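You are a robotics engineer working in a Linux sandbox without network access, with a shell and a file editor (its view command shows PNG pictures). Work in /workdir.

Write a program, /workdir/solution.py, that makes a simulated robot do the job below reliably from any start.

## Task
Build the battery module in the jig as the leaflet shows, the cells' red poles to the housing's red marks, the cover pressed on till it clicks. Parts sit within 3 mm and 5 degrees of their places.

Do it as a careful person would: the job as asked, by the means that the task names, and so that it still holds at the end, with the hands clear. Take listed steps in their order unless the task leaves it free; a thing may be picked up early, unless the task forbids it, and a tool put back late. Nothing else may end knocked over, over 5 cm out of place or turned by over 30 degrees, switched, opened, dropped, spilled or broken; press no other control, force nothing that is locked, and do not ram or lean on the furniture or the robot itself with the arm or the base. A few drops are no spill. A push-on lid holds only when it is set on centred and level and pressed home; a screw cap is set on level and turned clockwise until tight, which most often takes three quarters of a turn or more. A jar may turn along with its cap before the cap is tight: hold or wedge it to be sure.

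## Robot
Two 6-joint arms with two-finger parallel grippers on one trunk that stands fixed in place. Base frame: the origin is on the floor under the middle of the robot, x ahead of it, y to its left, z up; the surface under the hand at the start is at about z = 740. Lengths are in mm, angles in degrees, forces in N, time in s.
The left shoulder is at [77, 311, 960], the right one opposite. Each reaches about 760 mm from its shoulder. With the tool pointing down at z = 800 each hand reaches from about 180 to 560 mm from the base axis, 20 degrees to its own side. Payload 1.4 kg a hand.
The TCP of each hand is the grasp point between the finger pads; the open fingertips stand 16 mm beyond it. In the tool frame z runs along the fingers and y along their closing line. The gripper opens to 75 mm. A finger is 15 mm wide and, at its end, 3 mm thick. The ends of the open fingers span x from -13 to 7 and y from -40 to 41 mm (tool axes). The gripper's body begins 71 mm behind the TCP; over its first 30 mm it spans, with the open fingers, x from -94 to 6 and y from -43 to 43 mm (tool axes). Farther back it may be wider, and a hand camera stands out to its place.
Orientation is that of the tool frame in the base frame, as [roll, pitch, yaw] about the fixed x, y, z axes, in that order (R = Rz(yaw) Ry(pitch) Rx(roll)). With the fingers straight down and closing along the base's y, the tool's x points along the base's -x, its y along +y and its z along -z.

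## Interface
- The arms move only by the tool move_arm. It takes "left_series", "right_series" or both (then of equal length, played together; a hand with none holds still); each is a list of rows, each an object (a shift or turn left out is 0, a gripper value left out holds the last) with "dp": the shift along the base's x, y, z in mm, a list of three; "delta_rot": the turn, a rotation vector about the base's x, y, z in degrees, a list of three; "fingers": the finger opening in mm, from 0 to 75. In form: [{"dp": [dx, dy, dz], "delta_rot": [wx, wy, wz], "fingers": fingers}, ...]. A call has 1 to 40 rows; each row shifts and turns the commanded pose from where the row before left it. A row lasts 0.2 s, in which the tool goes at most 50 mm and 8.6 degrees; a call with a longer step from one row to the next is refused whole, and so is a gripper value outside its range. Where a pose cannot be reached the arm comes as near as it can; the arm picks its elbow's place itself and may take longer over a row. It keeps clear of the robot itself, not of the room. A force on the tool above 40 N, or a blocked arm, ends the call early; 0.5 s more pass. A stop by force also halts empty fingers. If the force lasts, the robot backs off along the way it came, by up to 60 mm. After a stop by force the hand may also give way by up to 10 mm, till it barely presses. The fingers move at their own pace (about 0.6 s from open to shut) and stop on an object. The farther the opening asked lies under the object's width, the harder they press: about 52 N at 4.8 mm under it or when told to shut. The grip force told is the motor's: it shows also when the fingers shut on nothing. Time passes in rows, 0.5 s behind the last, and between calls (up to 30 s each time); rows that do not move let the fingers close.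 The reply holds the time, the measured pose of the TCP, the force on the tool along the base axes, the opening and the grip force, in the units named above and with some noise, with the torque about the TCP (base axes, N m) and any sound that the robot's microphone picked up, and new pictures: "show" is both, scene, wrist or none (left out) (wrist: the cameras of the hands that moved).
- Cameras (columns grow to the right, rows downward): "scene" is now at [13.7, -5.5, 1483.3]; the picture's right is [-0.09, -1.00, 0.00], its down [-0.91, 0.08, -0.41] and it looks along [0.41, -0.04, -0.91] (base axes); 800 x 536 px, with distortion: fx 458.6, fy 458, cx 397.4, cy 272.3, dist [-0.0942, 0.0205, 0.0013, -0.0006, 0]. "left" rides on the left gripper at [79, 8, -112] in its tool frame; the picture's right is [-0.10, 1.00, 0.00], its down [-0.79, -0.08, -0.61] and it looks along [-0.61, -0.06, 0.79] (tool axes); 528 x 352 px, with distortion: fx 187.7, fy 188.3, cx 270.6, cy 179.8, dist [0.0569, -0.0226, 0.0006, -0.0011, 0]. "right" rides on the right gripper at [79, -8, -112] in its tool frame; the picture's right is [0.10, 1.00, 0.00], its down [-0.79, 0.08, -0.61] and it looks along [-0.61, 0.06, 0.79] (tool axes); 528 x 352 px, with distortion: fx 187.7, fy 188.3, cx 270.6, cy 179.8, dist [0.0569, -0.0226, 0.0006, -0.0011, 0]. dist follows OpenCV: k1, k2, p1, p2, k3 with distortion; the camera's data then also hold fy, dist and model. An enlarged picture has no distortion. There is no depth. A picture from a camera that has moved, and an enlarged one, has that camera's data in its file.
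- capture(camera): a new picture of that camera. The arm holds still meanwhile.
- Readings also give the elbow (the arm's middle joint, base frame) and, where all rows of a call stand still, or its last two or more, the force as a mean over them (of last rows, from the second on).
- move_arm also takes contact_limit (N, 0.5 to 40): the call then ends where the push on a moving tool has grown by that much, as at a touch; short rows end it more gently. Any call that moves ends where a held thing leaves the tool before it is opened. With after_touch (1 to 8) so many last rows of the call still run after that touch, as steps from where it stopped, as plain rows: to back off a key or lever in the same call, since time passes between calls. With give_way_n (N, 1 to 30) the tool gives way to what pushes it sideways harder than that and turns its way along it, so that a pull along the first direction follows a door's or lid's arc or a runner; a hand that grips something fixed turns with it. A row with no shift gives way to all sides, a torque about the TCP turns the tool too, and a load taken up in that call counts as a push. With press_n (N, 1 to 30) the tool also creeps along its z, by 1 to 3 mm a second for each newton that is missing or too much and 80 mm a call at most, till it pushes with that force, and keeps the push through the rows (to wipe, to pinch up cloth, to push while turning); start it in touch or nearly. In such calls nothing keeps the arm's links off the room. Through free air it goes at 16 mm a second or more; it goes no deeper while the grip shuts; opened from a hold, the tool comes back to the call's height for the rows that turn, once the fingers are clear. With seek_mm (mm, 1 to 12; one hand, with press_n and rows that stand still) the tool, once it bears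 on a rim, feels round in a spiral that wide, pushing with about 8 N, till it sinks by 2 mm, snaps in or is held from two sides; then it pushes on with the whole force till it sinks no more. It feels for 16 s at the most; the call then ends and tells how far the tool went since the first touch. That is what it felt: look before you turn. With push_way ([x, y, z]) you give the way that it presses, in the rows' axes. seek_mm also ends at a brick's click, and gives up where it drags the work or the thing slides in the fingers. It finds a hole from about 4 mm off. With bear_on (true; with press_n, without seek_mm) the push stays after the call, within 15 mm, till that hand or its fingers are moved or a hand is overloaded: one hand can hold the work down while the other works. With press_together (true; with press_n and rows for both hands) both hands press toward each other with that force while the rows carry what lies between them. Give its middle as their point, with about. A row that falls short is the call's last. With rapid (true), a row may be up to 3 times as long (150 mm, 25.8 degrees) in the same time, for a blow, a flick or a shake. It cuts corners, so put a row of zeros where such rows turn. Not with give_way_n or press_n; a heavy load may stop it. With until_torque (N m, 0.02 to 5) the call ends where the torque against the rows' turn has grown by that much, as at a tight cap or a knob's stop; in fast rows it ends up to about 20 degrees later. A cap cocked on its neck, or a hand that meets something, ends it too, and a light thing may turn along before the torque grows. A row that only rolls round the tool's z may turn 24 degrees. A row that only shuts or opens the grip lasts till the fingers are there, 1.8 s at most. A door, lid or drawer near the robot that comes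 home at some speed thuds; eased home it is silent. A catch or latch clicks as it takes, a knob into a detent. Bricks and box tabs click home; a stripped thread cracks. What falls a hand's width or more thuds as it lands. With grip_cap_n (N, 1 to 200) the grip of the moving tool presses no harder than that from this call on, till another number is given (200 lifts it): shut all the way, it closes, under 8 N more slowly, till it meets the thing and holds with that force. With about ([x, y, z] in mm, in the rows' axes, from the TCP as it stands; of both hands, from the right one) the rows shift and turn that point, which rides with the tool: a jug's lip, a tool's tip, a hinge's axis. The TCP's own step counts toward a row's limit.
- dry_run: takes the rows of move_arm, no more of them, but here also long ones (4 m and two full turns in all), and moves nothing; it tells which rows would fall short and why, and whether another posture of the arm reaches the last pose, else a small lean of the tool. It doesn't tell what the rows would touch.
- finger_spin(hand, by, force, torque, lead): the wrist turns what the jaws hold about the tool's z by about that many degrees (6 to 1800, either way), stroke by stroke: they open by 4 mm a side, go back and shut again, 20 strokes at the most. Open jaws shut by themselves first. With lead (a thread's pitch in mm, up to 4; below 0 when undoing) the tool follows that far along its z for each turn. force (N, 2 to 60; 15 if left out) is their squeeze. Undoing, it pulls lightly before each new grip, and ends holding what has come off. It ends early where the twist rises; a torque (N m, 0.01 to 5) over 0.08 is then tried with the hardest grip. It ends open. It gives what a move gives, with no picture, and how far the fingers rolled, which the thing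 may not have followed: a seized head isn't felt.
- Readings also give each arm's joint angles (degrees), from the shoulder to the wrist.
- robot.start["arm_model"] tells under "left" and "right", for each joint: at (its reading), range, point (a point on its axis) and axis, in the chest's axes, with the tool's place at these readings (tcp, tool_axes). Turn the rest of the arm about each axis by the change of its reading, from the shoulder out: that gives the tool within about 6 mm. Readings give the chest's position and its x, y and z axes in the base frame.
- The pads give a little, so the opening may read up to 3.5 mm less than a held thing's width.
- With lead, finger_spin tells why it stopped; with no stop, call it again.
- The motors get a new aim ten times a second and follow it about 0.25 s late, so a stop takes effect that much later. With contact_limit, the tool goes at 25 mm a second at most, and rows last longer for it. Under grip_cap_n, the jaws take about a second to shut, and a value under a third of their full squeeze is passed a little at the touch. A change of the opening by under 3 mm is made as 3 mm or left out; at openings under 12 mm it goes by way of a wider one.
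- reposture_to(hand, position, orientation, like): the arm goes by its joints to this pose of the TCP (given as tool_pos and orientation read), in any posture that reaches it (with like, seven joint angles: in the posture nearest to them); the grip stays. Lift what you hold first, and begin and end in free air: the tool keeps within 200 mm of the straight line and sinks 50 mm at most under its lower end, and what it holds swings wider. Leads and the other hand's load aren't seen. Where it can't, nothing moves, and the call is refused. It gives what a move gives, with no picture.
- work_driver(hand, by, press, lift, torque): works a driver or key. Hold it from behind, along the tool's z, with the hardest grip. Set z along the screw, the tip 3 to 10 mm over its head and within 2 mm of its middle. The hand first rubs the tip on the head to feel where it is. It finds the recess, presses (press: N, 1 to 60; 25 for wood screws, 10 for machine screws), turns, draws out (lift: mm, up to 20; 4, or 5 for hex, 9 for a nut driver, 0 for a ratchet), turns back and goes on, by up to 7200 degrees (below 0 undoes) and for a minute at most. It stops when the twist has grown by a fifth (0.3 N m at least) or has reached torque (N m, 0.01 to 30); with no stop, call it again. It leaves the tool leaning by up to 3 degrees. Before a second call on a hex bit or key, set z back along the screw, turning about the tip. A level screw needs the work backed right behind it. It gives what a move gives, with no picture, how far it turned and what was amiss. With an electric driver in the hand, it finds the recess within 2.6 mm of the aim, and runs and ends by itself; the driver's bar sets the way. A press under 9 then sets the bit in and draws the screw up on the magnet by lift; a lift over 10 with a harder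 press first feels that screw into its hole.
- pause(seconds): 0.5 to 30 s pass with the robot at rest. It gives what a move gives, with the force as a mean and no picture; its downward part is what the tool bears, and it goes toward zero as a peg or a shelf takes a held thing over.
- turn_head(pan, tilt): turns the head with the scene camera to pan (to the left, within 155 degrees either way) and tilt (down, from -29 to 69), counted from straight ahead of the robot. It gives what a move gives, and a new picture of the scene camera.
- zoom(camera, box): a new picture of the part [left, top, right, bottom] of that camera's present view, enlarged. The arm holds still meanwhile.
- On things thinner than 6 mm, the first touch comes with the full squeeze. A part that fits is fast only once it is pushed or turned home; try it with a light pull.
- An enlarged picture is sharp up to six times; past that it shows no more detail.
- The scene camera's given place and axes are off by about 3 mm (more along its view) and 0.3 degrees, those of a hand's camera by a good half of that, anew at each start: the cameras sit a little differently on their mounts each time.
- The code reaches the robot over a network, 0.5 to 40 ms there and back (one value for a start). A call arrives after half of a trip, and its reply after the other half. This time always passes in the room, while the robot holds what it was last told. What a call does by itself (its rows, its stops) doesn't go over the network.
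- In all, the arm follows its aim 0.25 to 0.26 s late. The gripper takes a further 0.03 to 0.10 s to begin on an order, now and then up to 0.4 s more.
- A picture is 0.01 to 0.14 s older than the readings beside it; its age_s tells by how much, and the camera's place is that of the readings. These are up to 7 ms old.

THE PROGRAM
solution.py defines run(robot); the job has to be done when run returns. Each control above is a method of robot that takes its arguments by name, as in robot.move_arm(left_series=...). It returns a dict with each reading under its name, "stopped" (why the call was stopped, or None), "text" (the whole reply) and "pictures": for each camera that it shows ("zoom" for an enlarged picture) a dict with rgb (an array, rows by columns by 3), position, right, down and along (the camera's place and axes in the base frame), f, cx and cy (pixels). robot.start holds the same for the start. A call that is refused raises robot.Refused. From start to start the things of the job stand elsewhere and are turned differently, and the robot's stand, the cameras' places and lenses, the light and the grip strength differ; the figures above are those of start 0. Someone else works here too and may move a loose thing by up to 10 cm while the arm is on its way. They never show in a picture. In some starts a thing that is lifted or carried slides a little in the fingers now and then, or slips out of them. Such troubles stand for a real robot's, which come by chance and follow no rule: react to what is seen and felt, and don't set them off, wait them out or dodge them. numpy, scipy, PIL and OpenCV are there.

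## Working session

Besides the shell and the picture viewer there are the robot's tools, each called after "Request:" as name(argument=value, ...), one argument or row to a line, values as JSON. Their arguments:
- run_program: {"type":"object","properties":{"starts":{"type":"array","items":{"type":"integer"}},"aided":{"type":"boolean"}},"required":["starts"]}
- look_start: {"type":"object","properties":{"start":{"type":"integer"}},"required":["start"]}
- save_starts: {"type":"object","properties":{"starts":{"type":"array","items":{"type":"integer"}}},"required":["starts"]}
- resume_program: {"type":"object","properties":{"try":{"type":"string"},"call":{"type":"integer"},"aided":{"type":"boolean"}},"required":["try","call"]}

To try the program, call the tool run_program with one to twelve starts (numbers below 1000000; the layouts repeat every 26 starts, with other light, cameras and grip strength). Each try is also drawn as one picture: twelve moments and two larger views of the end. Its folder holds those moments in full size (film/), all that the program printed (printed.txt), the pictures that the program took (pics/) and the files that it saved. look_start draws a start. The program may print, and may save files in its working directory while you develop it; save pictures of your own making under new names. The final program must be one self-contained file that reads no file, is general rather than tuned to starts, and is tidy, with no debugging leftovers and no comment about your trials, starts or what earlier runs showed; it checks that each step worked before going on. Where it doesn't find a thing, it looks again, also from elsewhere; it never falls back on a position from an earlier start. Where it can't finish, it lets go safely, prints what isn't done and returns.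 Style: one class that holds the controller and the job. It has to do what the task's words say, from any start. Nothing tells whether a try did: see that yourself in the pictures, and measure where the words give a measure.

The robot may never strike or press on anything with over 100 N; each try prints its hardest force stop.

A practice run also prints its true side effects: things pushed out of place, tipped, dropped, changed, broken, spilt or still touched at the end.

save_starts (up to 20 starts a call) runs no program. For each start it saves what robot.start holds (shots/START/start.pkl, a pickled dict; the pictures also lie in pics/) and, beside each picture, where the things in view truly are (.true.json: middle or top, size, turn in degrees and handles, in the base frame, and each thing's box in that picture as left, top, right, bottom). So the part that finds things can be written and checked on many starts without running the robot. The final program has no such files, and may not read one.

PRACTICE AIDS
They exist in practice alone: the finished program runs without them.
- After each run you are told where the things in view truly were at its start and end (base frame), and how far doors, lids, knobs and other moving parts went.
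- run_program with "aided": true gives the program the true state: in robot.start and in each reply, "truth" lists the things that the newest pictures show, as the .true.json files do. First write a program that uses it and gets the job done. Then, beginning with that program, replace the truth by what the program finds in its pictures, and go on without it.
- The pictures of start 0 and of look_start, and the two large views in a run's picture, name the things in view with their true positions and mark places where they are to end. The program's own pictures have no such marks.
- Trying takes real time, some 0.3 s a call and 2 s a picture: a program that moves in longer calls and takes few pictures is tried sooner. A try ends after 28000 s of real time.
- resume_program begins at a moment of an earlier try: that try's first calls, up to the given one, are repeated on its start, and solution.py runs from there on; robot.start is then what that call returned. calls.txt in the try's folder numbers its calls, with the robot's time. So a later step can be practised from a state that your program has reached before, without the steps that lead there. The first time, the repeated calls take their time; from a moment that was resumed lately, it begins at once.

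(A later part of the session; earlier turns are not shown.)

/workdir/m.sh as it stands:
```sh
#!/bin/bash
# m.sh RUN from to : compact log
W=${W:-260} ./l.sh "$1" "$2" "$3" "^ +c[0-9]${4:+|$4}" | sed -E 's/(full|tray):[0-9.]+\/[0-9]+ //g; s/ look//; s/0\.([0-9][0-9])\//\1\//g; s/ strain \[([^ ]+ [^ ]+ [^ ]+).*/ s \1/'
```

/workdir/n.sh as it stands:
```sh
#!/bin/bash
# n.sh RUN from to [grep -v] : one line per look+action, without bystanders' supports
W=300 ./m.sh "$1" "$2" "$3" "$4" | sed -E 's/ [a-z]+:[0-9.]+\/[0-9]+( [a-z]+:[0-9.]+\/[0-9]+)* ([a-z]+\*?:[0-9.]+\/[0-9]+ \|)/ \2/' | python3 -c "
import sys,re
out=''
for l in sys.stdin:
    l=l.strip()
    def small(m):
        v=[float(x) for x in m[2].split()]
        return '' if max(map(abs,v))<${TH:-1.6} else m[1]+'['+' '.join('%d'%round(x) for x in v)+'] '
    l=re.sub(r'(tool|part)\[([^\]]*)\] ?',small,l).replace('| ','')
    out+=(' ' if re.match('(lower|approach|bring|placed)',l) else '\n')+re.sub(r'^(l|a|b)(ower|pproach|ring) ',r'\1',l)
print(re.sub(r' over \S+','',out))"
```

```bash
cd /workdir && cat src/a_geom.py src/b_models.py; cat dev/hook.py
```

```text
"""Builds the four-cell battery module in its jig.

The arms' readings are too coarse for these fits, so every grasp and every insertion is steered by
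pictures: solid models of the parts are fitted to the edges that the cameras show.
Lengths are in mm and angles in degrees; a pose is a 4 x 4 matrix.
"""
import re
from itertools import product
from types import SimpleNamespace as Record

import cv2
import numpy as np
from scipy.spatial import ConvexHull
from scipy.spatial.transform import Rotation

BENCH_Z = 740.0
UP = np.array([0.0, 0.0, 1.0])


# ---------------------------------------------------------------------------------------- poses

def unit(v):
    return v / np.maximum(np.linalg.norm(v, axis=-1, keepdims=True), 1e-9)


def pose_of(shift=(0, 0, 0), turn=(0, 0, 0)):
    pose = np.eye(4)
    pose[:3, :3] = Rotation.from_rotvec(np.array(turn, float), degrees=True).as_matrix()
    pose[:3, 3] = shift
    return pose


def at(x=0.0, y=0.0, z=0.0, yaw=0.0):
    return pose_of((x, y, z), (0, 0, yaw))


def inverse(pose):
    return np.linalg.inv(pose)


def apply(pose, points):
    return np.asarray(points, float) @ pose[:3, :3].T + pose[:3, 3]


def turn_of(pose):
    return Rotation.from_matrix(pose[:3, :3]).as_rotvec(degrees=True)


def turn_between(start, end):
    """The least turn that takes one direction to another."""
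    return Rotation.align_vectors([end], [start])[0].as_rotvec(degrees=True)


def twist_of(pose):
    return np.r_[pose[:3, 3], turn_of(pose)]


def yaw_of(pose):
    return np.degrees(np.arctan2(-pose[0, 1], pose[1, 1]))


def upright(pose):
    return pose[2, 2] > 0.9


def wrap(angle, period=360.0):
    return (angle + period / 2) % period - period / 2


def difference(goal, pose):
    """The shift and the turn, along the base's axes, that take pose to goal."""
    return np.r_[goal[:3, 3] - pose[:3, 3], turn_of(goal @ inverse(pose))]


def moved(pose, step):
    out = pose_of(turn=step[3:]) @ pose
    out[:3, 3] = pose[:3, 3] + step[:3]
    return out


def tool_pose(position, yaw=0.0, tilt=0.0):
    """Fingers down, tilted about their closing line so that they point away from the hand's camera."""
    return at(*position, yaw) @ pose_of(turn=(0, 180 - tilt, 0))


# --------------------------------------------------------------------------------- solid models

def solid(points, colour, holes=()):
    """A convex solid, with upright round holes (x, y, radius). Without a colour it only hides things."""
    points = np.array(points, float)
    hull = ConvexHull(points)
    normals = hull.equations[:, :3]
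    edges, sides = [], []
    for i, (corners, others) in enumerate(zip(hull.simplices, hull.neighbors)):
        for k, j in enumerate(others):
            if i < j and normals[i] @ normals[j] < 0.9999:
                edges.append(np.delete(corners, k))
                sides.append((normals[i], normals[j]))
    top, bottom = points[:, 2].max(), points[:, 2].min()
    for (x, y, radius), (z, sign) in product(holes, ((top, 1), (bottom, -1))):
        rim = ring(x, y, radius, z, 40)
        for k, corner in enumerate(rim):
            edges.append((len(points) + k, len(points) + (k + 1) % len(rim)))
            sides.append((sign * UP, unit((x, y, z) - corner)))
        points = np.vstack([points, rim])
    return Record(points=points, edges=np.array(edges), sides=np.array(sides), holes=holes,
                  planes=np.unique(hull.equations.round(5), axis=0),
                  colour=np.array(colour if colour else [np.nan] * 3, float))


def ring(x, y, radius, z, corners=20):
    angle = np.arange(corners) * 2 * np.pi / corners
    return np.c_[x + radius * np.cos(angle), y + radius * np.sin(angle), np.full(corners, z)]


def post(x, y, profile, colour):
    """An upright round solid; the profile lists (radius, z)."""
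    return solid(np.vstack([ring(x, y, radius, z) for radius, z in profile]), colour)


def block(xs, ys, zs, colour, bevel=0.0, holes=()):
    """A box between the given limits; a single number stands for minus and plus that much."""
    limits = np.array([sorted(v) if np.ndim(v) else (-v, v) for v in (xs, ys, zs)], float)
    corners = np.array(list(product(*limits)))
    if bevel:
        inward = np.sign(limits.mean(1) - corners) * bevel
        corners = np.vstack([corners + inward * (1 - axis) for axis in np.eye(3)])
    return solid(corners, colour, holes)


def around(middle, half):
    return middle - half, middle + half


def model_of(solids):
    first = np.cumsum([0] + [len(s.points) for s in solids])
    return Record(solids=solids, first=first[:-1], points=np.vstack([s.points for s in solids]),
                  edges=np.vstack([s.edges + n for s, n in zip(solids, first)]),
                  sides=np.vstack([s.sides for s in solids]))


def body_of(name, model=None, pose=None, parent=None, askew=False):
    """A model, or a bare frame, whose pose is counted from its parent's."""
    pose = np.eye(4) if pose is None else pose
    return Record(identity=object(), name=name, model=model, pose=pose, parent=parent, askew=askew)


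def world(body):
    return np.eye(4) if body is None else world(body.parent) @ body.pose


def attach(body, parent):
    """Lets a body ride on another from now on, or on none, without moving it."""
    body.pose, body.parent = inverse(world(parent)) @ world(body), parent


def rides_on(body, carrier):
    return body is not None and (body is carrier or rides_on(body.parent, carrier))


# ------------------------------------------------------------------------- the things of the job
# A part's origin lies in the middle of its underside, a plate's in the middle of its top face.
# x runs from the module's front (the side with the marks) to its back, y along the row of cells.

MAT, METAL, DARK, BLACK = (52, 106, 80), (165, 165, 168), (58, 60, 64), (36, 36, 36)
RED, YELLOW, WHITE, BLUE = (185, 38, 38), (205, 190, 20), (205, 205, 195), (32, 92, 175)
GREY, ORANGE, COPPER, GREEN = (172, 176, 180), (225, 108, 28), (130, 62, 28), (38, 104, 62)
GOLD, BEIGE, SLATE, STEEL = (180, 145, 65), (222, 217, 183), (92, 95, 99), (190, 190, 192)
PITCH, POLE_X, PIN_Y, RACK_PITCH = 27.0, 17.0, 36.0, 45.0
CELL_YS = PITCH * np.array([1.5, 0.5, -0.5, -1.5])
RACK_SLOTS = [at(y=k * RACK_PITCH) for k in (-1, 0, 1)]
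SIGNS = (-1, 1)


def plate(half_x, half_y, colour):
    solids = [block(half_x, half_y, (-8, 0), colour, 1.6)]
    for i, j in product(SIGNS, SIGNS):
        x, y = i * (half_x - 8), j * (half_y - 8)
        solids += [post(x, y, [(3.5, 0), (3.5, 0.7), (2.7, 1.5)], (150, 150, 148)),
                   post(x, y, [(1.7, 1.5), (1.7, 1.6)], BLACK)]
    return solids


def jig_solids():
    solids = plate(58, 88, METAL) + [block((-54.7, -44), 34.85, (0, 0.1), YELLOW)]
    for i, j in product(SIGNS, SIGNS):
        solids += [block((i * 18.6, i * 40.3), (j * 59.1, j * 66.4), (0, 11.8), DARK, 1),
                   block((i * 33, i * 40.3), (j * 45, j * 59.1), (0, 11.8), DARK, 1)]
    return solids


def housing_solids():
    solids = [block(28, 52, (0, 4), (22, 22, 24))]
    end_wall = ((58, 0), (58, 100.3), (55, 101.5), (52, 100.3), (52, 0))
    side_wall = ((32, 0), (32, 43.6), (28.8, 43.6), (27.7, 42.4), (27.7, 0))
    for s in SIGNS:
        solids += [solid([(x, s * y, z) for x in (-27.4, 27.4) for y, z in end_wall], DARK),
                   solid([(s * x, y, z) for y in (-58, 58) for x, z in side_wall], DARK)]
    solids += [block(28, around(k * PITCH, 1.4), (4, 15.5), BLACK) for k in (-1, 0, 1)]
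    solids += [block((-32.2, -32), around(y, 5.1), around(31.2, 1.15), (255, 255, 255)) for y in CELL_YS]
    for y in CELL_YS[::2]:
        solids += [block((-32.1, -32), around(y, 8.1), around(31.2, 8.1), (225, 50, 50)),
                   block((-32.2, -32), around(y, 1.15), around(31.2, 5.1), (255, 255, 255))]
    return solids


def rack_solids():
    return plate(40, 70, METAL) + [block(22, around(k * RACK_PITCH + s * 5.25, 3), (0, 14.2), BLACK, 1.3)
                                   for k in (-1, 0, 1) for s in SIGNS]


def separator_solids(y=0.0):
    return [block(26.8, around(y, 1.8), (0, 57.8), BEIGE)]


def tray_solids():
    return plate(52, 115, SLATE) + [block(around(22.2, 5.5), around(48.75, 38.5), (0, 7), None)]


def cell_solids():
    solids = [block(27.1, 11, (0, 71.6), BLUE, 0.55), block(26, 10.1, (70, 71.65), (150, 150, 153)),
              post(0, 0, [(4, 71), (4, 71.8)], (120, 120, 115))]
    for x, colour in ((-POLE_X, RED), (POLE_X, BLACK)):
        solids += [block(around(x, 6), 6, (70, 74.4), colour, 0.6),
                   post(x, 0, [(3.5, 73.4), (3.5, 83.6), (2.2, 85)], STEEL)]
    return solids


def frame_solids():
    webs = np.r_[51, (CELL_YS[:, None] + (6.9, -6.9)).ravel(), -51].reshape(-1, 2)
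    solids = [block(10.1, 51, (0, 2.9), WHITE)] + [block(23.9, ys, (0, 2.9), WHITE) for ys in webs]
    for s in SIGNS:
        solids += [block((s * 23.9, s * 28), 51, (0, 2.9), WHITE), block((s * 25.1, s * 28), 51, (2.1, 12), WHITE, 0.8),
                   post(0, s * PIN_Y, [(2, 2.9), (2, 8.9), (0.3, 10.6)], WHITE)]
    return solids


def board_solids():
    solids = [block(7.7, 42, (0, 1.2), GREEN, holes=[(0, s * PIN_Y, 2.7) for s in SIGNS]),
              block(6.5, (5, 27), (1.2, 13.3), (225, 225, 225), 0.9), block(4, (7, 25), (13.3, 13.4), BLACK),
              block(4.5, (-12.5, -3.5), (1.2, 2.4), BLACK)]
    return solids + [block(around(s * 4, 1.4), around(-17 - 3.6 * k, 0.9), (1.2, 2), GOLD if k % 2 else BLACK)
                     for s in SIGNS for k in range(4)]


def bar_solids():
    return [block(6.7, 20.4, (0, 2.7), COPPER, holes=[(0, s * PITCH / 2, 4.3) for s in SIGNS]),
            block(6.8, 5.5, (2.9, 18), ORANGE, 2)]


def pillar_solids(colour):
    return [post(0, 0, [(6.8, 0), (6.8, 31.5), (5, 33.3)], colour), post(0, 0, [(4, 33.3), (4, 33.6)], GOLD),
            post(0, 0, [(2, 33.3), (2, 33.7)], BLACK)]


def cover_solids():
    holes = [(-POLE_X, y, 9.1) for y in CELL_YS[[0, 3]]]
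    solids = [block(32, 61.5, (58, 61), GREY, holes=holes), block(around(4.1, 10), 23, (61, 74), GREY, 1.9),
              block((-32.1, -32), (-10.1, 46), (11.75, 47.8), (225, 232, 225)),
              solid([(x, y, z) for x in (-32.2, -32) for y, z in ((-46.7, 18.3), (-21.6, 18.3), (-34.2, 41.4))], BLACK)]
    for s, hole, colour in zip((1, -1), holes, (RED, BLACK)):
        solids += [block((s * 29, s * 32), 61.5, (0, 58), GREY), block(29, (s * 58.5, s * 61.5), (47.7, 58), GREY),
                   solid(np.vstack([ring(*hole[:2], 12.6, z) for z in (61, 61.1)]), colour, [hole])]
    return solids + [block(around(4.1 + 3.5 * k, 0.9), 18, (74, 74.1), BLACK) for k in (-1.5, -0.5, 0.5, 1.5)]


def finger_solids(side):
    """A finger in the tool's frame, from sections: z, least and greatest x, inner and outer y."""
    sections = [(14.6, -6, 6.1, 0, 2.4), (-15.6, -28, 9.2, -0.1, 5.6), (-30, -34.7, 8.6, -0.4, 11.7),
                (-52, -59.3, 8, 1.9, 22.3), (-75, -94, 8, 1.9, 25)]
    return [solid([(x, side * y, z) for z, *limits in sections[k:k + 2] for x in limits[:2] for y in limits[2:]],
                  (45, 45, 45) if k < 3 else None) for k in range(4)]


def palm_solids():
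    """The gripper's body, the wrist, the camera's bracket and the camera."""
    return [block((-94, 6), 45, (-101, -71), None), post(-44, 0, [(38, -200), (38, -101)], None),
            block((-10, 75), 15, (-140, -118), None), block((72, 108), 24, (-142, -108), None)]


MODELS = {name: model_of(solids) for name, solids in {
    "jig": jig_solids(), "housing": housing_solids(), "full jig": jig_solids() + housing_solids(),
    "rack": rack_solids(), "tray": tray_solids(), "cell": cell_solids(),
    "full rack": sum((separator_solids(k * RACK_PITCH) for k in (-1, 0, 1)), rack_solids()),
    "separator": separator_solids(), "frame": frame_solids(), "board": board_solids(),
    "bar": bar_solids(), "red pillar": pillar_solids(RED), "black pillar": pillar_solids(BLACK),
    "cover": cover_solids(), "finger +": finger_solids(1), "finger -": finger_solids(-1), "palm": palm_solids(),
    "link": [block(42, 42, (-40, 300), None)],
}.items()}


# ======================================================================== DEV HOOKS
import pickle, time, os, traceback, sys, io
np.set_printoptions(precision=1,suppress=True,linewidth=220)
_refine=refine; _N=[0]; _S=[None]
def _draw(s):
    im=np.clip(s.view.rgb,0,255); im=(255*(im/255)**.75).astype(np.uint8)
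    p,g=misfit(s); px=project(s.view,p)
    for (u,v),ok in zip(px,np.abs(g)<4*s.noise): cv2.circle(im,(int(u*16),int(v*16)),14,(0,255,255) if ok else (255,0,255),-1,cv2.LINE_AA,4)
    if s.view.camera.name!='scene': im=im[::-1,::-1]
    else: im=im[:,130:670]
    return cv2.resize(im,(int(im.shape[1]*354/im.shape[0]),354),interpolation=cv2.INTER_AREA)
class _P(pickle.Pickler):
    def persistent_id(s,o):
        if type(o) is Record:
            for k,m in MODELS.items():
                if o is m: return k
class _U(pickle.Unpickler):
    def persistent_load(s,k): return MODELS[k]
def _dumps(o):
    f=io.BytesIO(); _P(f).dump(o); return f.getvalue()
def refine(*a):
    _S[0]=_refine(*a); return _S[0]
_print=print
def log(*a):
    with open('log.txt','a') as f: _print(*a,file=f)
def print(*a):
    log(*a)
    if not str(a[0]).startswith(' '): _print(*a)
_TN={'cell':'prismatic cell','separator':'cell separator','frame':'pole frame','board':'sense board','bar':'bus bar','red pillar':'red terminal pillar','black pillar':'black terminal pillar','cover':'vented cover'}
class _R:
    def __init__(s,r,n): s.r=r; s.n=n; s.start=r.start; s.Refused=r.Refused; s.pics=[]; s.truth=r.start.get('truth')
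    def __getattr__(s,k):
        def f(**kw):
            s.n+=1; r=getattr(s.r,k)(**kw)
            if r.get('truth'): s.truth=r['truth']
            if k=='zoom':
                p=r['pictures']['zoom']; s.pics.append({**p,'kw':kw,'truth':r.get('truth'),'rgb':cv2.imencode('.jpg',p['rgb'],[1,95,cv2.IMWRITE_JPEG_SAMPLING_FACTOR,cv2.IMWRITE_JPEG_SAMPLING_FACTOR_444])[1]})
            if k=='move_arm':
                h='left' if 'left_series' in kw else 'right'
                extra=[l for l in r['text'].split('\n') if l and not l.startswith(('left_','right_','left joints','right joints','clock','chest','head','truth'))]
                log('     c%d'%s.n,sys._getframe(3).f_code.co_name,sys._getframe(4).f_code.co_name,h[0],len(kw[h+'_series']),np.array(r[h+'_tool_pos']),'F',np.array(r[h+'_ft_force']),'w',r[h+'_width'],r[h+'_grip_force'],r['stopped'] or '',*[e[:200] for e in extra])
            return r
        return f
def _vs_truth(b,truth):
    if isinstance(truth,dict): truth=truth.get('things')
    c=[t for t in truth or [] if t['name']==_TN.get(b.name) and 'centre' in t]
    if not c: return ''
    t=min(c,key=lambda t:np.linalg.norm(middle_of(b)-t['centre']))
    return 'T%s'%np.r_[middle_of(b)-t['centre'],wrap(yaw_of(world(b))-t.get('yaw',0)-90,KINDS[b.name].period),t.get('tilt',0)].round(0)
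def _sup(b): return '%s:%.2f/%d'%(b.name[:4].strip()+('*' if b.parent and b.parent.name=='tool' else ''),support([b]),b.shown.sum())
class Dev(ModuleBuilder):
    def __init__(s,robot):
        if RESUME: s.robot=robot; s.reply=robot.start; s.refuted=[]
        else: super().__init__(robot)
    def send(s,arm,aims,fingers=None):
        try: super().send(arm,aims,fingers)
        finally:
            with open('moves.pkl','ab') as f: pickle.dump(dict(n=s.robot.n,side=arm.side,aims=aims,read=arm.read,F=s.reply[arm.side+'_ft_force'],T=s.reply[arm.side+'_torque'],q=s.reply[arm.side+'_joint angles'],who=[sys._getframe(k).f_code.co_name for k in (1,2,3)],clock=s.reply['clock']),f)
    def _state(s):
        d={k:v for k,v in vars(s).items() if k not in('robot','reply')}; d['n']=s.robot.n
        d['lenses']={k:{**v,'rgb':np.zeros(v['rgb'].shape[:2]+(0,))} for k,v in s.lenses.items()}
        return d
    def _save(s,what,before):
        _N[0]+=1; os.makedirs('v',exist_ok=True)
        if KEEP: pickle.dump((what,before,s.robot.pics),open('v/%d.pkl'%_N[0],'wb'))
        if _S[0]:
            im=np.ascontiguousarray(np.hstack([_draw(x) for x in _S[0]])); cv2.putText(im,str(_N[0]),(3,15),0,.5,(255,255,0))
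            cv2.imwrite('v/%d.jpg'%_N[0],im[...,::-1])
        return '      #%d'%_N[0]
    def look(s,arm,point,doubt,target=None,from_head=False):
        before=_dumps((s._state(),(arm,point,doubt,target,from_head))); keep=s.robot.pics; s.robot.pics=[]; part=arm.held or target
        t0,p0,c0=arm.tool.pose,part and part.pose,time.process_time()
        seen=super().look(arm,point,doubt,target,from_head); c0=time.process_time()-c0
        log(s._save('look',before),'d%d'%doubt,'' if seen else 'UNSEEN',*[_sup(b) for b in seen if b is not part and b.shown.sum()>15],_sup(part) if part else '','|',
            *['%s%s'%(n,d) for n,d in [('tool',difference(arm.tool.pose,t0))]+([('part',difference(part.pose,p0))] if part else []) if np.abs(d).max()>.7],_vs_truth(part,s.robot.truth) if part else '','%.1fs'%c0 if c0>2 else '')
        s.robot.pics=keep+s.robot.pics if s._stock else []
        return seen
    _stock=False
    def examine(s,name,camera,spot):
        c0=time.process_time(); b=super().examine(name,camera,spot)
        log('      examine',name,camera.name,np.round(spot[:2]),_sup(b),'%.2f'%b.score,twist_of(b.pose),'%.1fs'%(time.process_time()-c0)); return b
    def take_stock(s):
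        s.park(*s.arms.values()); before=_dumps((s._state(),())); s.robot.pics=[]; Dev._stock=True
        try: super().take_stock()
        finally:
            Dev._stock=False; _S[0]=None; log(s._save('take_stock',before),'stock',len(s.robot.pics),'pictures')
        truth=[t for p in s.robot.pics for t in ((p['truth'].get('things') if isinstance(p['truth'],dict) else p['truth']) or [])]
        for b in s.things:
            if not b.parent or b.name=='separator': log('   has',b.name,twist_of(world(b)),_sup(b) if hasattr(b,'shown') else '',_vs_truth(b,truth))
        if any(map(s.missing,KINDS)): print('MISSING',*filter(s.missing,KINDS))
    def get_ready(s):
        if RESUME:
            import base64,zlib
            d=_U(io.BytesIO(zlib.decompress(base64.b64decode(RESUME)))).load(); s.robot.n=d.pop('n'); vars(s).update(d)
            for t in s.things: t.askew=getattr(t,'askew',False)
        else: super().get_ready()
    def choose(s,step):
        if step.label==UNTIL: raise KeyboardInterrupt
        c0=time.process_time(); before=_dumps((s._state(),(step,))); part,grip,spot=super().choose(step); s.robot.pics=[]; _S[0]=None
        if not grip:
            log(s._save('choose',before),'choose',twist_of(world(part)),'NO GRIP'); return part,grip,spot
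        log(s._save('choose',before),'choose',twist_of(world(part)),grip.side,'merit %.1f'%s.grip_merit(part,world(part),grip),'q',joints_of(grip.side,world(part)@grip.pose),'' if spot is None else 'FERRY %s'%twist_of(spot),'%.1fs'%(time.process_time()-c0))
        return part,grip,spot
    def do_step(s,step):
        if step.label in s.placed: return True
        a=s.arms['right']; p=a.parked; s.send(a,[a.aim]); a.parked=p
        open('state_%s.pkl'%step.label.replace(' ',''),'wb').write(_dumps(s._state()))
        log('==',step.label,'call',s.robot.n,'t',int(time.time()-_T0)); Dev.label=step.label
        return super().do_step(step)
_T0=time.time()
def run(robot):
    d=Dev(_R(robot,0))
    try: d.build()
    except KeyboardInterrupt: d.park(*d.arms.values())
    except Exception: print(traceback.format_exc()[-900:])
    log('real',time.time()-_T0)
```

Request:
run_program(
  starts=[69,70,71,106],
)

```text
start 69: the program ran to its end; ended at 1228 s after 1527 calls; force stops 0; side effects: none; picture: runs/045_start69/film.png
truly, at the start (base frame, mm): prismatic cell middle [428.0, 265.0, 783.0], turned -86.0 degrees; prismatic cell middle [387.0, 199.0, 783.0], turned -127.0 degrees; prismatic cell middle [461.0, 204.0, 783.0], turned -112.0 degrees; prismatic cell middle [493.0, 112.0, 783.0], turned -100.0 degrees; cell separator middle [620.0, 231.0, 777.0], turned -90.0 degrees; cell separator middle [620.0, 184.0, 777.0], turned -90.0 degrees; cell separator middle [620.0, 139.0, 777.0], turned -90.0 degrees; pole frame middle [621.0, -265.0, 746.0], turned -92.0 degrees; sense board middle [529.0, -245.0, 762.0], turned -90.0 degrees; bus bar middle [489.0, -227.0, 757.0], turned -94.0 degrees; bus bar middle [493.0, -295.0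, 757.0], turned -97.0 degrees; bus bar middle [493.0, -369.0, 757.0], turned -92.0 degrees; red terminal pillar middle [529.0, -330.0, 764.0], turned -90.0 degrees; black terminal pillar middle [529.0, -380.0, 764.0], turned -90.0 degrees; vented cover middle [631.0, -421.0, 777.0], turned -102.0 degrees
truly, at the end (base frame, mm): prismatic cell middle [516.0, -63.0, 795.0], turned -90.0 degrees; prismatic cell middle [516.0, -90.0, 795.0], turned 90.0 degrees; prismatic cell middle [516.0, -36.0, 795.0], turned 90.0 degrees; prismatic cell middle [516.0, -10.0, 795.0], turned -90.0 degrees; pole frame middle [516.0, -50.0, 830.0], turned 90.0 degrees; sense board middle [516.0, -50.0, 834.0], turned -90.0 degrees; bus bar middle [533.0, -23.0, 836.0], turned -90.0 degrees; bus bar middle [534.0, -77.0, 836.0], turned -90.0 degrees; bus bar middle [499.0, -50.0, 836.0], turned -89.0 degrees; red terminal pillar middle [500.0, -10.0, 844.0], turned 4.0 degrees; black terminal pillar middle [499.0, -91.0, 844.0], turned 13.0 degrees; vented cover middle [515.0, -50.0, 829.0], turned -90.0 degrees
The module is built and its cover has clicked.

start 70: the program ran to its end; ended at 1328 s after 1627 calls; force stops 0; side effects: none; picture: runs/045_start70/film.png
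truly, at the start (base frame, mm): prismatic cell middle [431.0, 325.0, 783.0], turned -61.0 degrees; prismatic cell middle [427.0, 245.0, 783.0], turned -91.0 degrees; prismatic cell middle [448.0, 162.0, 783.0], turned -79.0 degrees; prismatic cell middle [419.0, 67.0, 783.0], turned -62.0 degrees; cell separator middle [620.0, 231.0, 777.0], turned -90.0 degrees; cell separator middle [620.0, 184.0, 777.0], turned -90.0 degrees; cell separator middle [620.0, 139.0, 777.0], turned -90.0 degrees; pole frame middle [644.0, -208.0, 746.0], turned -95.0 degrees; sense board middle [529.0, -245.0, 762.0], turned -90.0 degrees; bus bar middle [481.0, -228.0, 757.0], turned -88.0 degrees; bus bar middle [483.0, -302.0, 757.0], turned -101.0 degrees; bus bar middle [494.0, -373.0, 757.0], turned -94.0 degrees; red terminal pillar middle [529.0, -330.0, 764.0], turned -90.0 degrees; black terminal pillar middle [529.0, -380.0, 764.0], turned -90.0 degrees; vented cover middle [651.0, -382.0, 777.0], turned -106.0 degrees
truly, at the end (base frame, mm): prismatic cell middle [516.0, -63.0, 795.0], turned -90.0 degrees; prismatic cell middle [516.0, -36.0, 795.0], turned 90.0 degrees; prismatic cell middle [515.0, -91.0, 795.0], turned 90.0 degrees; prismatic cell middle [516.0, -9.0, 795.0], turned -90.0 degrees; pole frame middle [516.0, -51.0, 830.0], turned -90.0 degrees; sense board middle [515.0, -51.0, 834.0], turned -90.0 degrees; bus bar middle [533.0, -22.0, 836.0], turned -90.0 degrees; bus bar middle [532.0, -78.0, 836.0], turned -92.0 degrees; bus bar middle [498.0, -49.0, 836.0], turned -89.0 degrees; red terminal pillar middle [499.0, -9.0, 844.0], turned 8.0 degrees; black terminal pillar middle [498.0, -91.0, 844.0], turned 9.0 degrees; vented cover middle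 [515.0, -50.0, 829.0], turned -90.0 degrees
The module is built and its cover has clicked.

start 71: the program ran to its end; ended at 1159 s after 1458 calls; force stops 0; side effects: none; picture: runs/045_start71/film.png
truly, at the start (base frame, mm): prismatic cell middle [504.0, 286.0, 783.0], turned -87.0 degrees; prismatic cell middle [466.0, 214.0, 783.0], turned -100.0 degrees; prismatic cell middle [396.0, 130.0, 783.0], turned -83.0 degrees; prismatic cell middle [463.0, 81.0, 783.0], turned -80.0 degrees; cell separator middle [620.0, 231.0, 777.0], turned -90.0 degrees; cell separator middle [620.0, 184.0, 777.0], turned -90.0 degrees; cell separator middle [620.0, 139.0, 777.0], turned -90.0 degrees; pole frame middle [644.0, -139.0, 746.0], turned -107.0 degrees; sense board middle [529.0, -245.0, 762.0], turned -90.0 degrees; bus bar middle [481.0, -225.0, 757.0], turned -91.0 degrees; bus bar middle [489.0, -310.0, 757.0], turned -93.0 degrees; bus bar middle [479.0, -367.0, 757.0], turned -90.0 degrees; red terminal pillar middle [529.0, -330.0, 764.0], turned -90.0 degrees; black terminal pillar middle [529.0, -380.0, 764.0], turned -90.0 degrees; vented cover middle [621.0, -385.0, 777.0], turned -120.0 degrees
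truly, at the end (base frame, mm): prismatic cell middle [516.0, -36.0, 795.0], turned 90.0 degrees; prismatic cell middle [516.0, -90.0, 795.0], turned 90.0 degrees; prismatic cell middle [516.0, -10.0, 795.0], turned -90.0 degrees; pole frame middle [516.0, -50.0, 830.0], turned -90.0 degrees; sense board middle [516.0, -51.0, 834.0], turned -90.0 degrees; bus bar middle [533.0, -23.0, 836.0], turned -89.0 degrees; bus bar middle [534.0, -77.0, 836.0], turned -90.0 degrees; bus bar middle [500.0, -50.0, 836.0], turned -90.0 degrees; red terminal pillar middle [500.0, -10.0, 844.0], turned 4.0 degrees; black terminal pillar middle [500.0, -91.0, 844.0], turned 12.0 degrees; vented cover middle [515.0, -50.0, 829.0], turned -90.0 degrees
The module is built and its cover has clicked.

start 106: the program ran to its end; ended at 1347 s after 1643 calls; force stops 0; side effects: none; picture: runs/045_start106/film.png
truly, at the start (base frame, mm): prismatic cell middle [487.0, 331.0, 783.0], turned -64.0 degrees; prismatic cell middle [497.0, 231.0, 783.0], turned -109.0 degrees; prismatic cell middle [409.0, 177.0, 783.0], turned -66.0 degrees; prismatic cell middle [533.0, 121.0, 783.0], turned -96.0 degrees; cell separator middle [620.0, 231.0, 777.0], turned -90.0 degrees; cell separator middle [620.0, 184.0, 777.0], turned -90.0 degrees; cell separator middle [620.0, 139.0, 777.0], turned -90.0 degrees; pole frame middle [626.0, -174.0, 746.0], turned -100.0 degrees; sense board middle [529.0, -245.0, 762.0], turned -90.0 degrees; bus bar middle [487.0, -235.0, 757.0], turned -93.0 degrees; bus bar middle [481.0, -300.0, 757.0], turned -91.0 degrees; bus bar middle [493.0, -364.0, 757.0], turned -82.0 degrees; red terminal pillar middle [529.0, -330.0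, 764.0], turned -90.0 degrees; black terminal pillar middle [529.0, -380.0, 764.0], turned -90.0 degrees; vented cover middle [713.0, -345.0, 777.0], turned -85.0 degrees
truly, at the end (base frame, mm): prismatic cell middle [516.0, -64.0, 795.0], turned -90.0 degrees; prismatic cell middle [515.0, -37.0, 795.0], turned 90.0 degrees; prismatic cell middle [515.0, -9.0, 795.0], turned -90.0 degrees; prismatic cell middle [516.0, -90.0, 795.0], turned 90.0 degrees; pole frame middle [516.0, -50.0, 830.0], turned -90.0 degrees; sense board middle [516.0, -50.0, 834.0], turned -90.0 degrees; bus bar middle [533.0, -23.0, 836.0], turned -90.0 degrees; bus bar middle [533.0, -77.0, 836.0], turned -90.0 degrees; bus bar middle [499.0, -51.0, 836.0], turned -90.0 degrees; red terminal pillar middle [498.0, -9.0, 844.0], turned 10.0 degrees; black terminal pillar middle [499.0, -91.0, 844.0], turned 9.0 degrees; vented cover middle [515.0, -50.0, 829.0], turned -90.0 degrees
The module is built and its cover has clicked.
```

View /workdir/runs/045_start71/film.png

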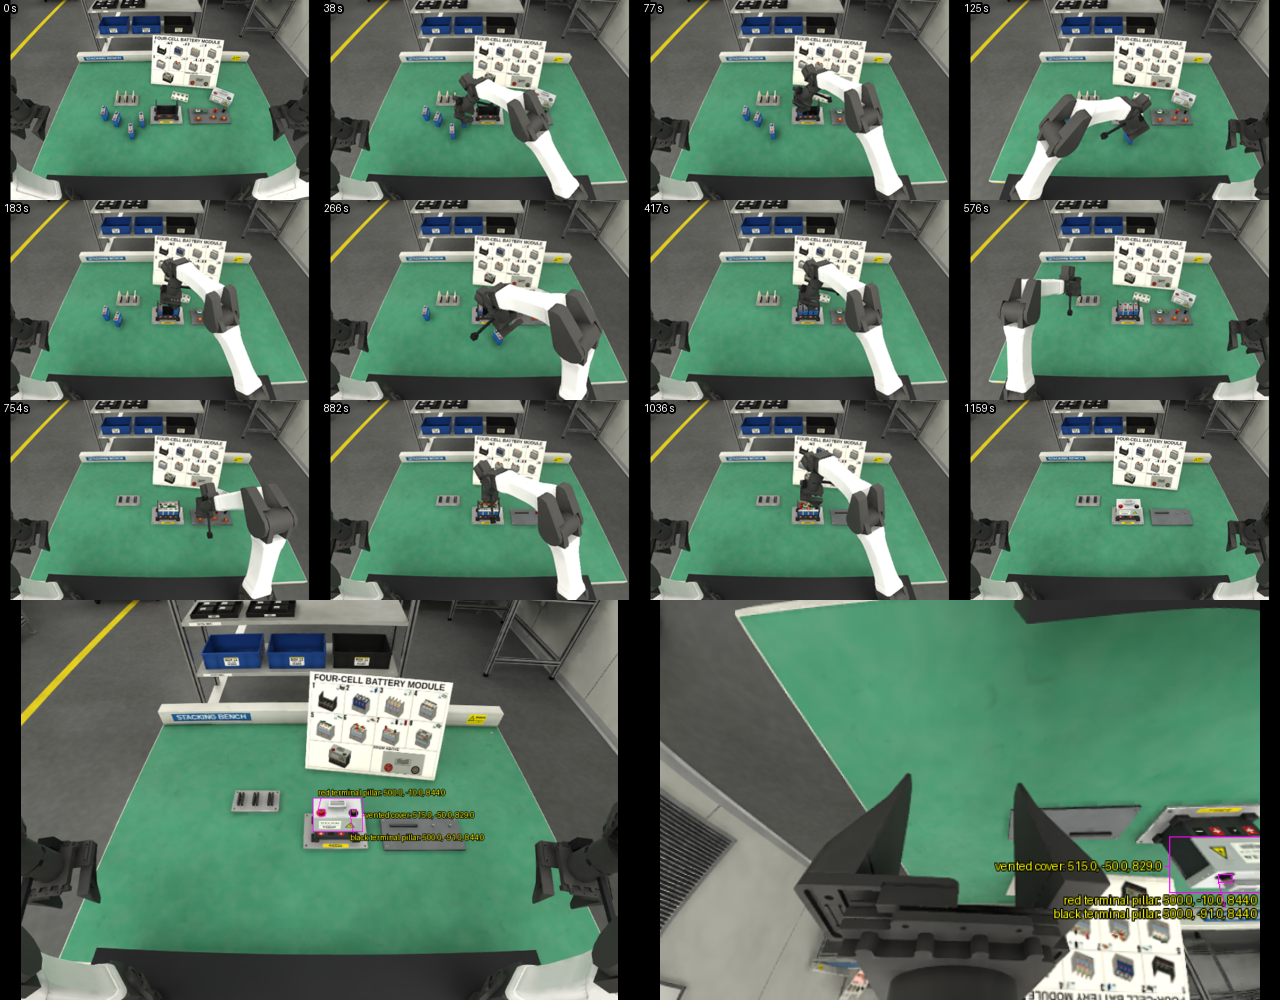

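```bash
cd /workdir; ls runs/044_start93/film runs/044_start95/film; ls runs/044_start93/v | tail -30; ./n.sh 44_95 'cell 1' zzz 'has|examine|lower|approach|bring| d[0-9]|c[0-9]' | tail -40; cat dev/drop3.py; du -sh runs/* | sort -h | tail -5
```

```text
runs/044_start93/film:
00_0s.png
01_35s.png
02_72s.png
03_110s.png
04_163s.png
05_231s.png
06_287s.png
07_410s.png
08_564s.png
09_697s.png
10_816s.png
11_937s.png

runs/044_start95/film:
00_0s.png
01_23s.png
02_68s.png
03_95s.png
04_127s.png
05_182s.png
06_229s.png
07_318s.png
08_399s.png
09_523s.png
10_722s.png
11_788s.png
85.pkl
86.jpg
86.pkl
87.pkl
88.jpg
88.pkl
89.jpg
89.pkl
9.jpg
9.pkl
90.jpg
90.pkl
91.jpg
91.pkl
92.jpg
92.pkl
93.jpg
93.pkl
94.jpg
94.pkl
95.jpg
95.pkl
96.jpg
96.pkl
97.jpg
97.pkl
98.jpg
98.pkl
99.jpg
99.pkl

== cell 1 call 6 t 8
#1 stock 35 pictures
#2 choose [494.1 109.7 740 0 -0 -10.4] right merit 14.1 q [39 64.2 35 51.9 22.5 -34.7] 0.0s placed [0.2 0.2 0.1 -0 -0 0.1] 0.8303571428571429
== cell 4 call 134 t 258
#33 choose [388.1 197.3 740 0.1 -0 -37.5] left merit 14.7 q [17.2 23.7 105.5 36.7 5.1 -19.7] FERRY [366.3 -50.5 740 0 0 30 ] 0.9s
#48 choose [367.6 -51.2 740 -0 0 30.1] right merit 14.4 q [36.5 35.2 82.8 63.1 -9.9 96.5] 0.1s placed [0.1 0.1 0.3 -0 0 0.2] 0.7608695652173914
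== cell 2 call 266 t 480
#77 choose [462.1 202.8 740 0 0 -22.1] left merit 14.3 q [19.7 40 79.3 60.8 -0 -92.4] FERRY [366.5 -5.9 740 0 0 60 ] 1.0s
#94 choose [366.5 -7.4 740 0 0 59.9] right merit 14.3 q [48.6 38.2 78.9 57.5 -25.5 77.4] 0.1s placed [0.5 -0.1 0.3 -0.1 0 -0.4] 0.8095238095238095
== cell 3 call 398 t 692
#121 choose [429.9 262.6 740 0.1 -0 3.4] left merit 14.8 q [5.9 28.5 98 38.7 -2.5 9 ] FERRY [366.5 -5.8 740 0 0 0 ] 1.3s
#143 choose [369.1 -4.5 740 0 0 0.1] right merit 14.7 q [41.9 36 82.2 48.2 14.8 -46.4] 0.1s
INJECTED 5 14 [375 2.7 924.6]
cell 3: the cell slipped out of the fingers
#149 stock 16 pictures
#150 choose [368.2 25.7 750.9 -85.7 32.3 -32.3] right merit 12.9 q [46.3 39.9 102.5 -7.4 1.7 -1.7] FERRY [348.6 -40.2 751 -87.8 23.5 -23.5] 17.9s
#167 stock 15 pictures
#168 choose [350.8 -39 750.9 -87.8 23.3 -23.2] left merit 12.1 q [31 48.3 78.6 51.8 45 -88.1] FERRY [366.5 -50.4 740 0 0 -60 ] 19.0s
INJECTED 6 32 [386.9 17.4 891.1]
cell 3: the cell slipped out of the fingers
#175 stock 15 pictures
#176 choose [342.3 -37 750.9 -86.2 30.6 -30.6] left merit 11.3 q [31.5 53.3 68.8 65.4 44.5 -100.7] FERRY [366.6 -95.4 740 0 0 -60 ] 18.8s
#196 stock 15 pictures
#197 choose [368.9 -96.5 739.9 0 -0 -60.2] right merit 15.0 q [33.6 23.2 103.5 33.3 -1.3 3.6] 0.1s
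INJECTED 17 21 [448.8 -63.4 946.8]
cell 3: the cell slipped out of the fingers
#205 stock 42 pictures
MISSING cell
cell 3: no cell is in sight
#208 stock 41 pictures
MISSING cell
cell 3: no cell is in sight
#211 stock 41 pictures
MISSING cell
cell 3: no cell is in sight
Not done: cell 3, separator 1, separator 2, separator 3, frame, board, bar 1, bar 3, bar 2, red pillar, black pillar, cover
real 1840.3644332885742

_send=Dev.send; _left=[3]; _rng=[None]
def _s(s,arm,aims,fingers=None):
    if _rng[0] is None: _rng[0]=np.random.default_rng(int(abs(sum(s.robot.start['left_tool_pos'])*977+s.robot.start['pictures']['scene']['f']*1000)))
    r=_rng[0]
    if arm.held and arm.held.name in _NAMES and len(aims)>10 and _left[0] and sys._getframe(2).f_code.co_name=='travel' and r.random()<_P_:
        _left[0]-=1; n=min(40,len(aims)); k=int(r.choice([5,6,7,r.integers(6,n),r.integers(6,n),n]))
        rows=rows_through([arm.aim]+aims[:k]); rows[-2]['fingers']=min(75,arm.opening+12)
        s.take_readings(s.robot.move_arm(**{arm.side+'_series':rows})); arm.aim=aims[k-1]; log('   INJECTED',k,n,arm.read[:3,3])
        return _send(s,arm,[arm.aim]*2,0)
    return _send(s,arm,aims,fingers)
Dev.send=_s
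_NAMES,_P_=('cell',),0.4
325M	runs/045_start70
325M	runs/045_start71
344M	runs/045_start106
359M	runs/044_start93
404M	runs/045_start69
```

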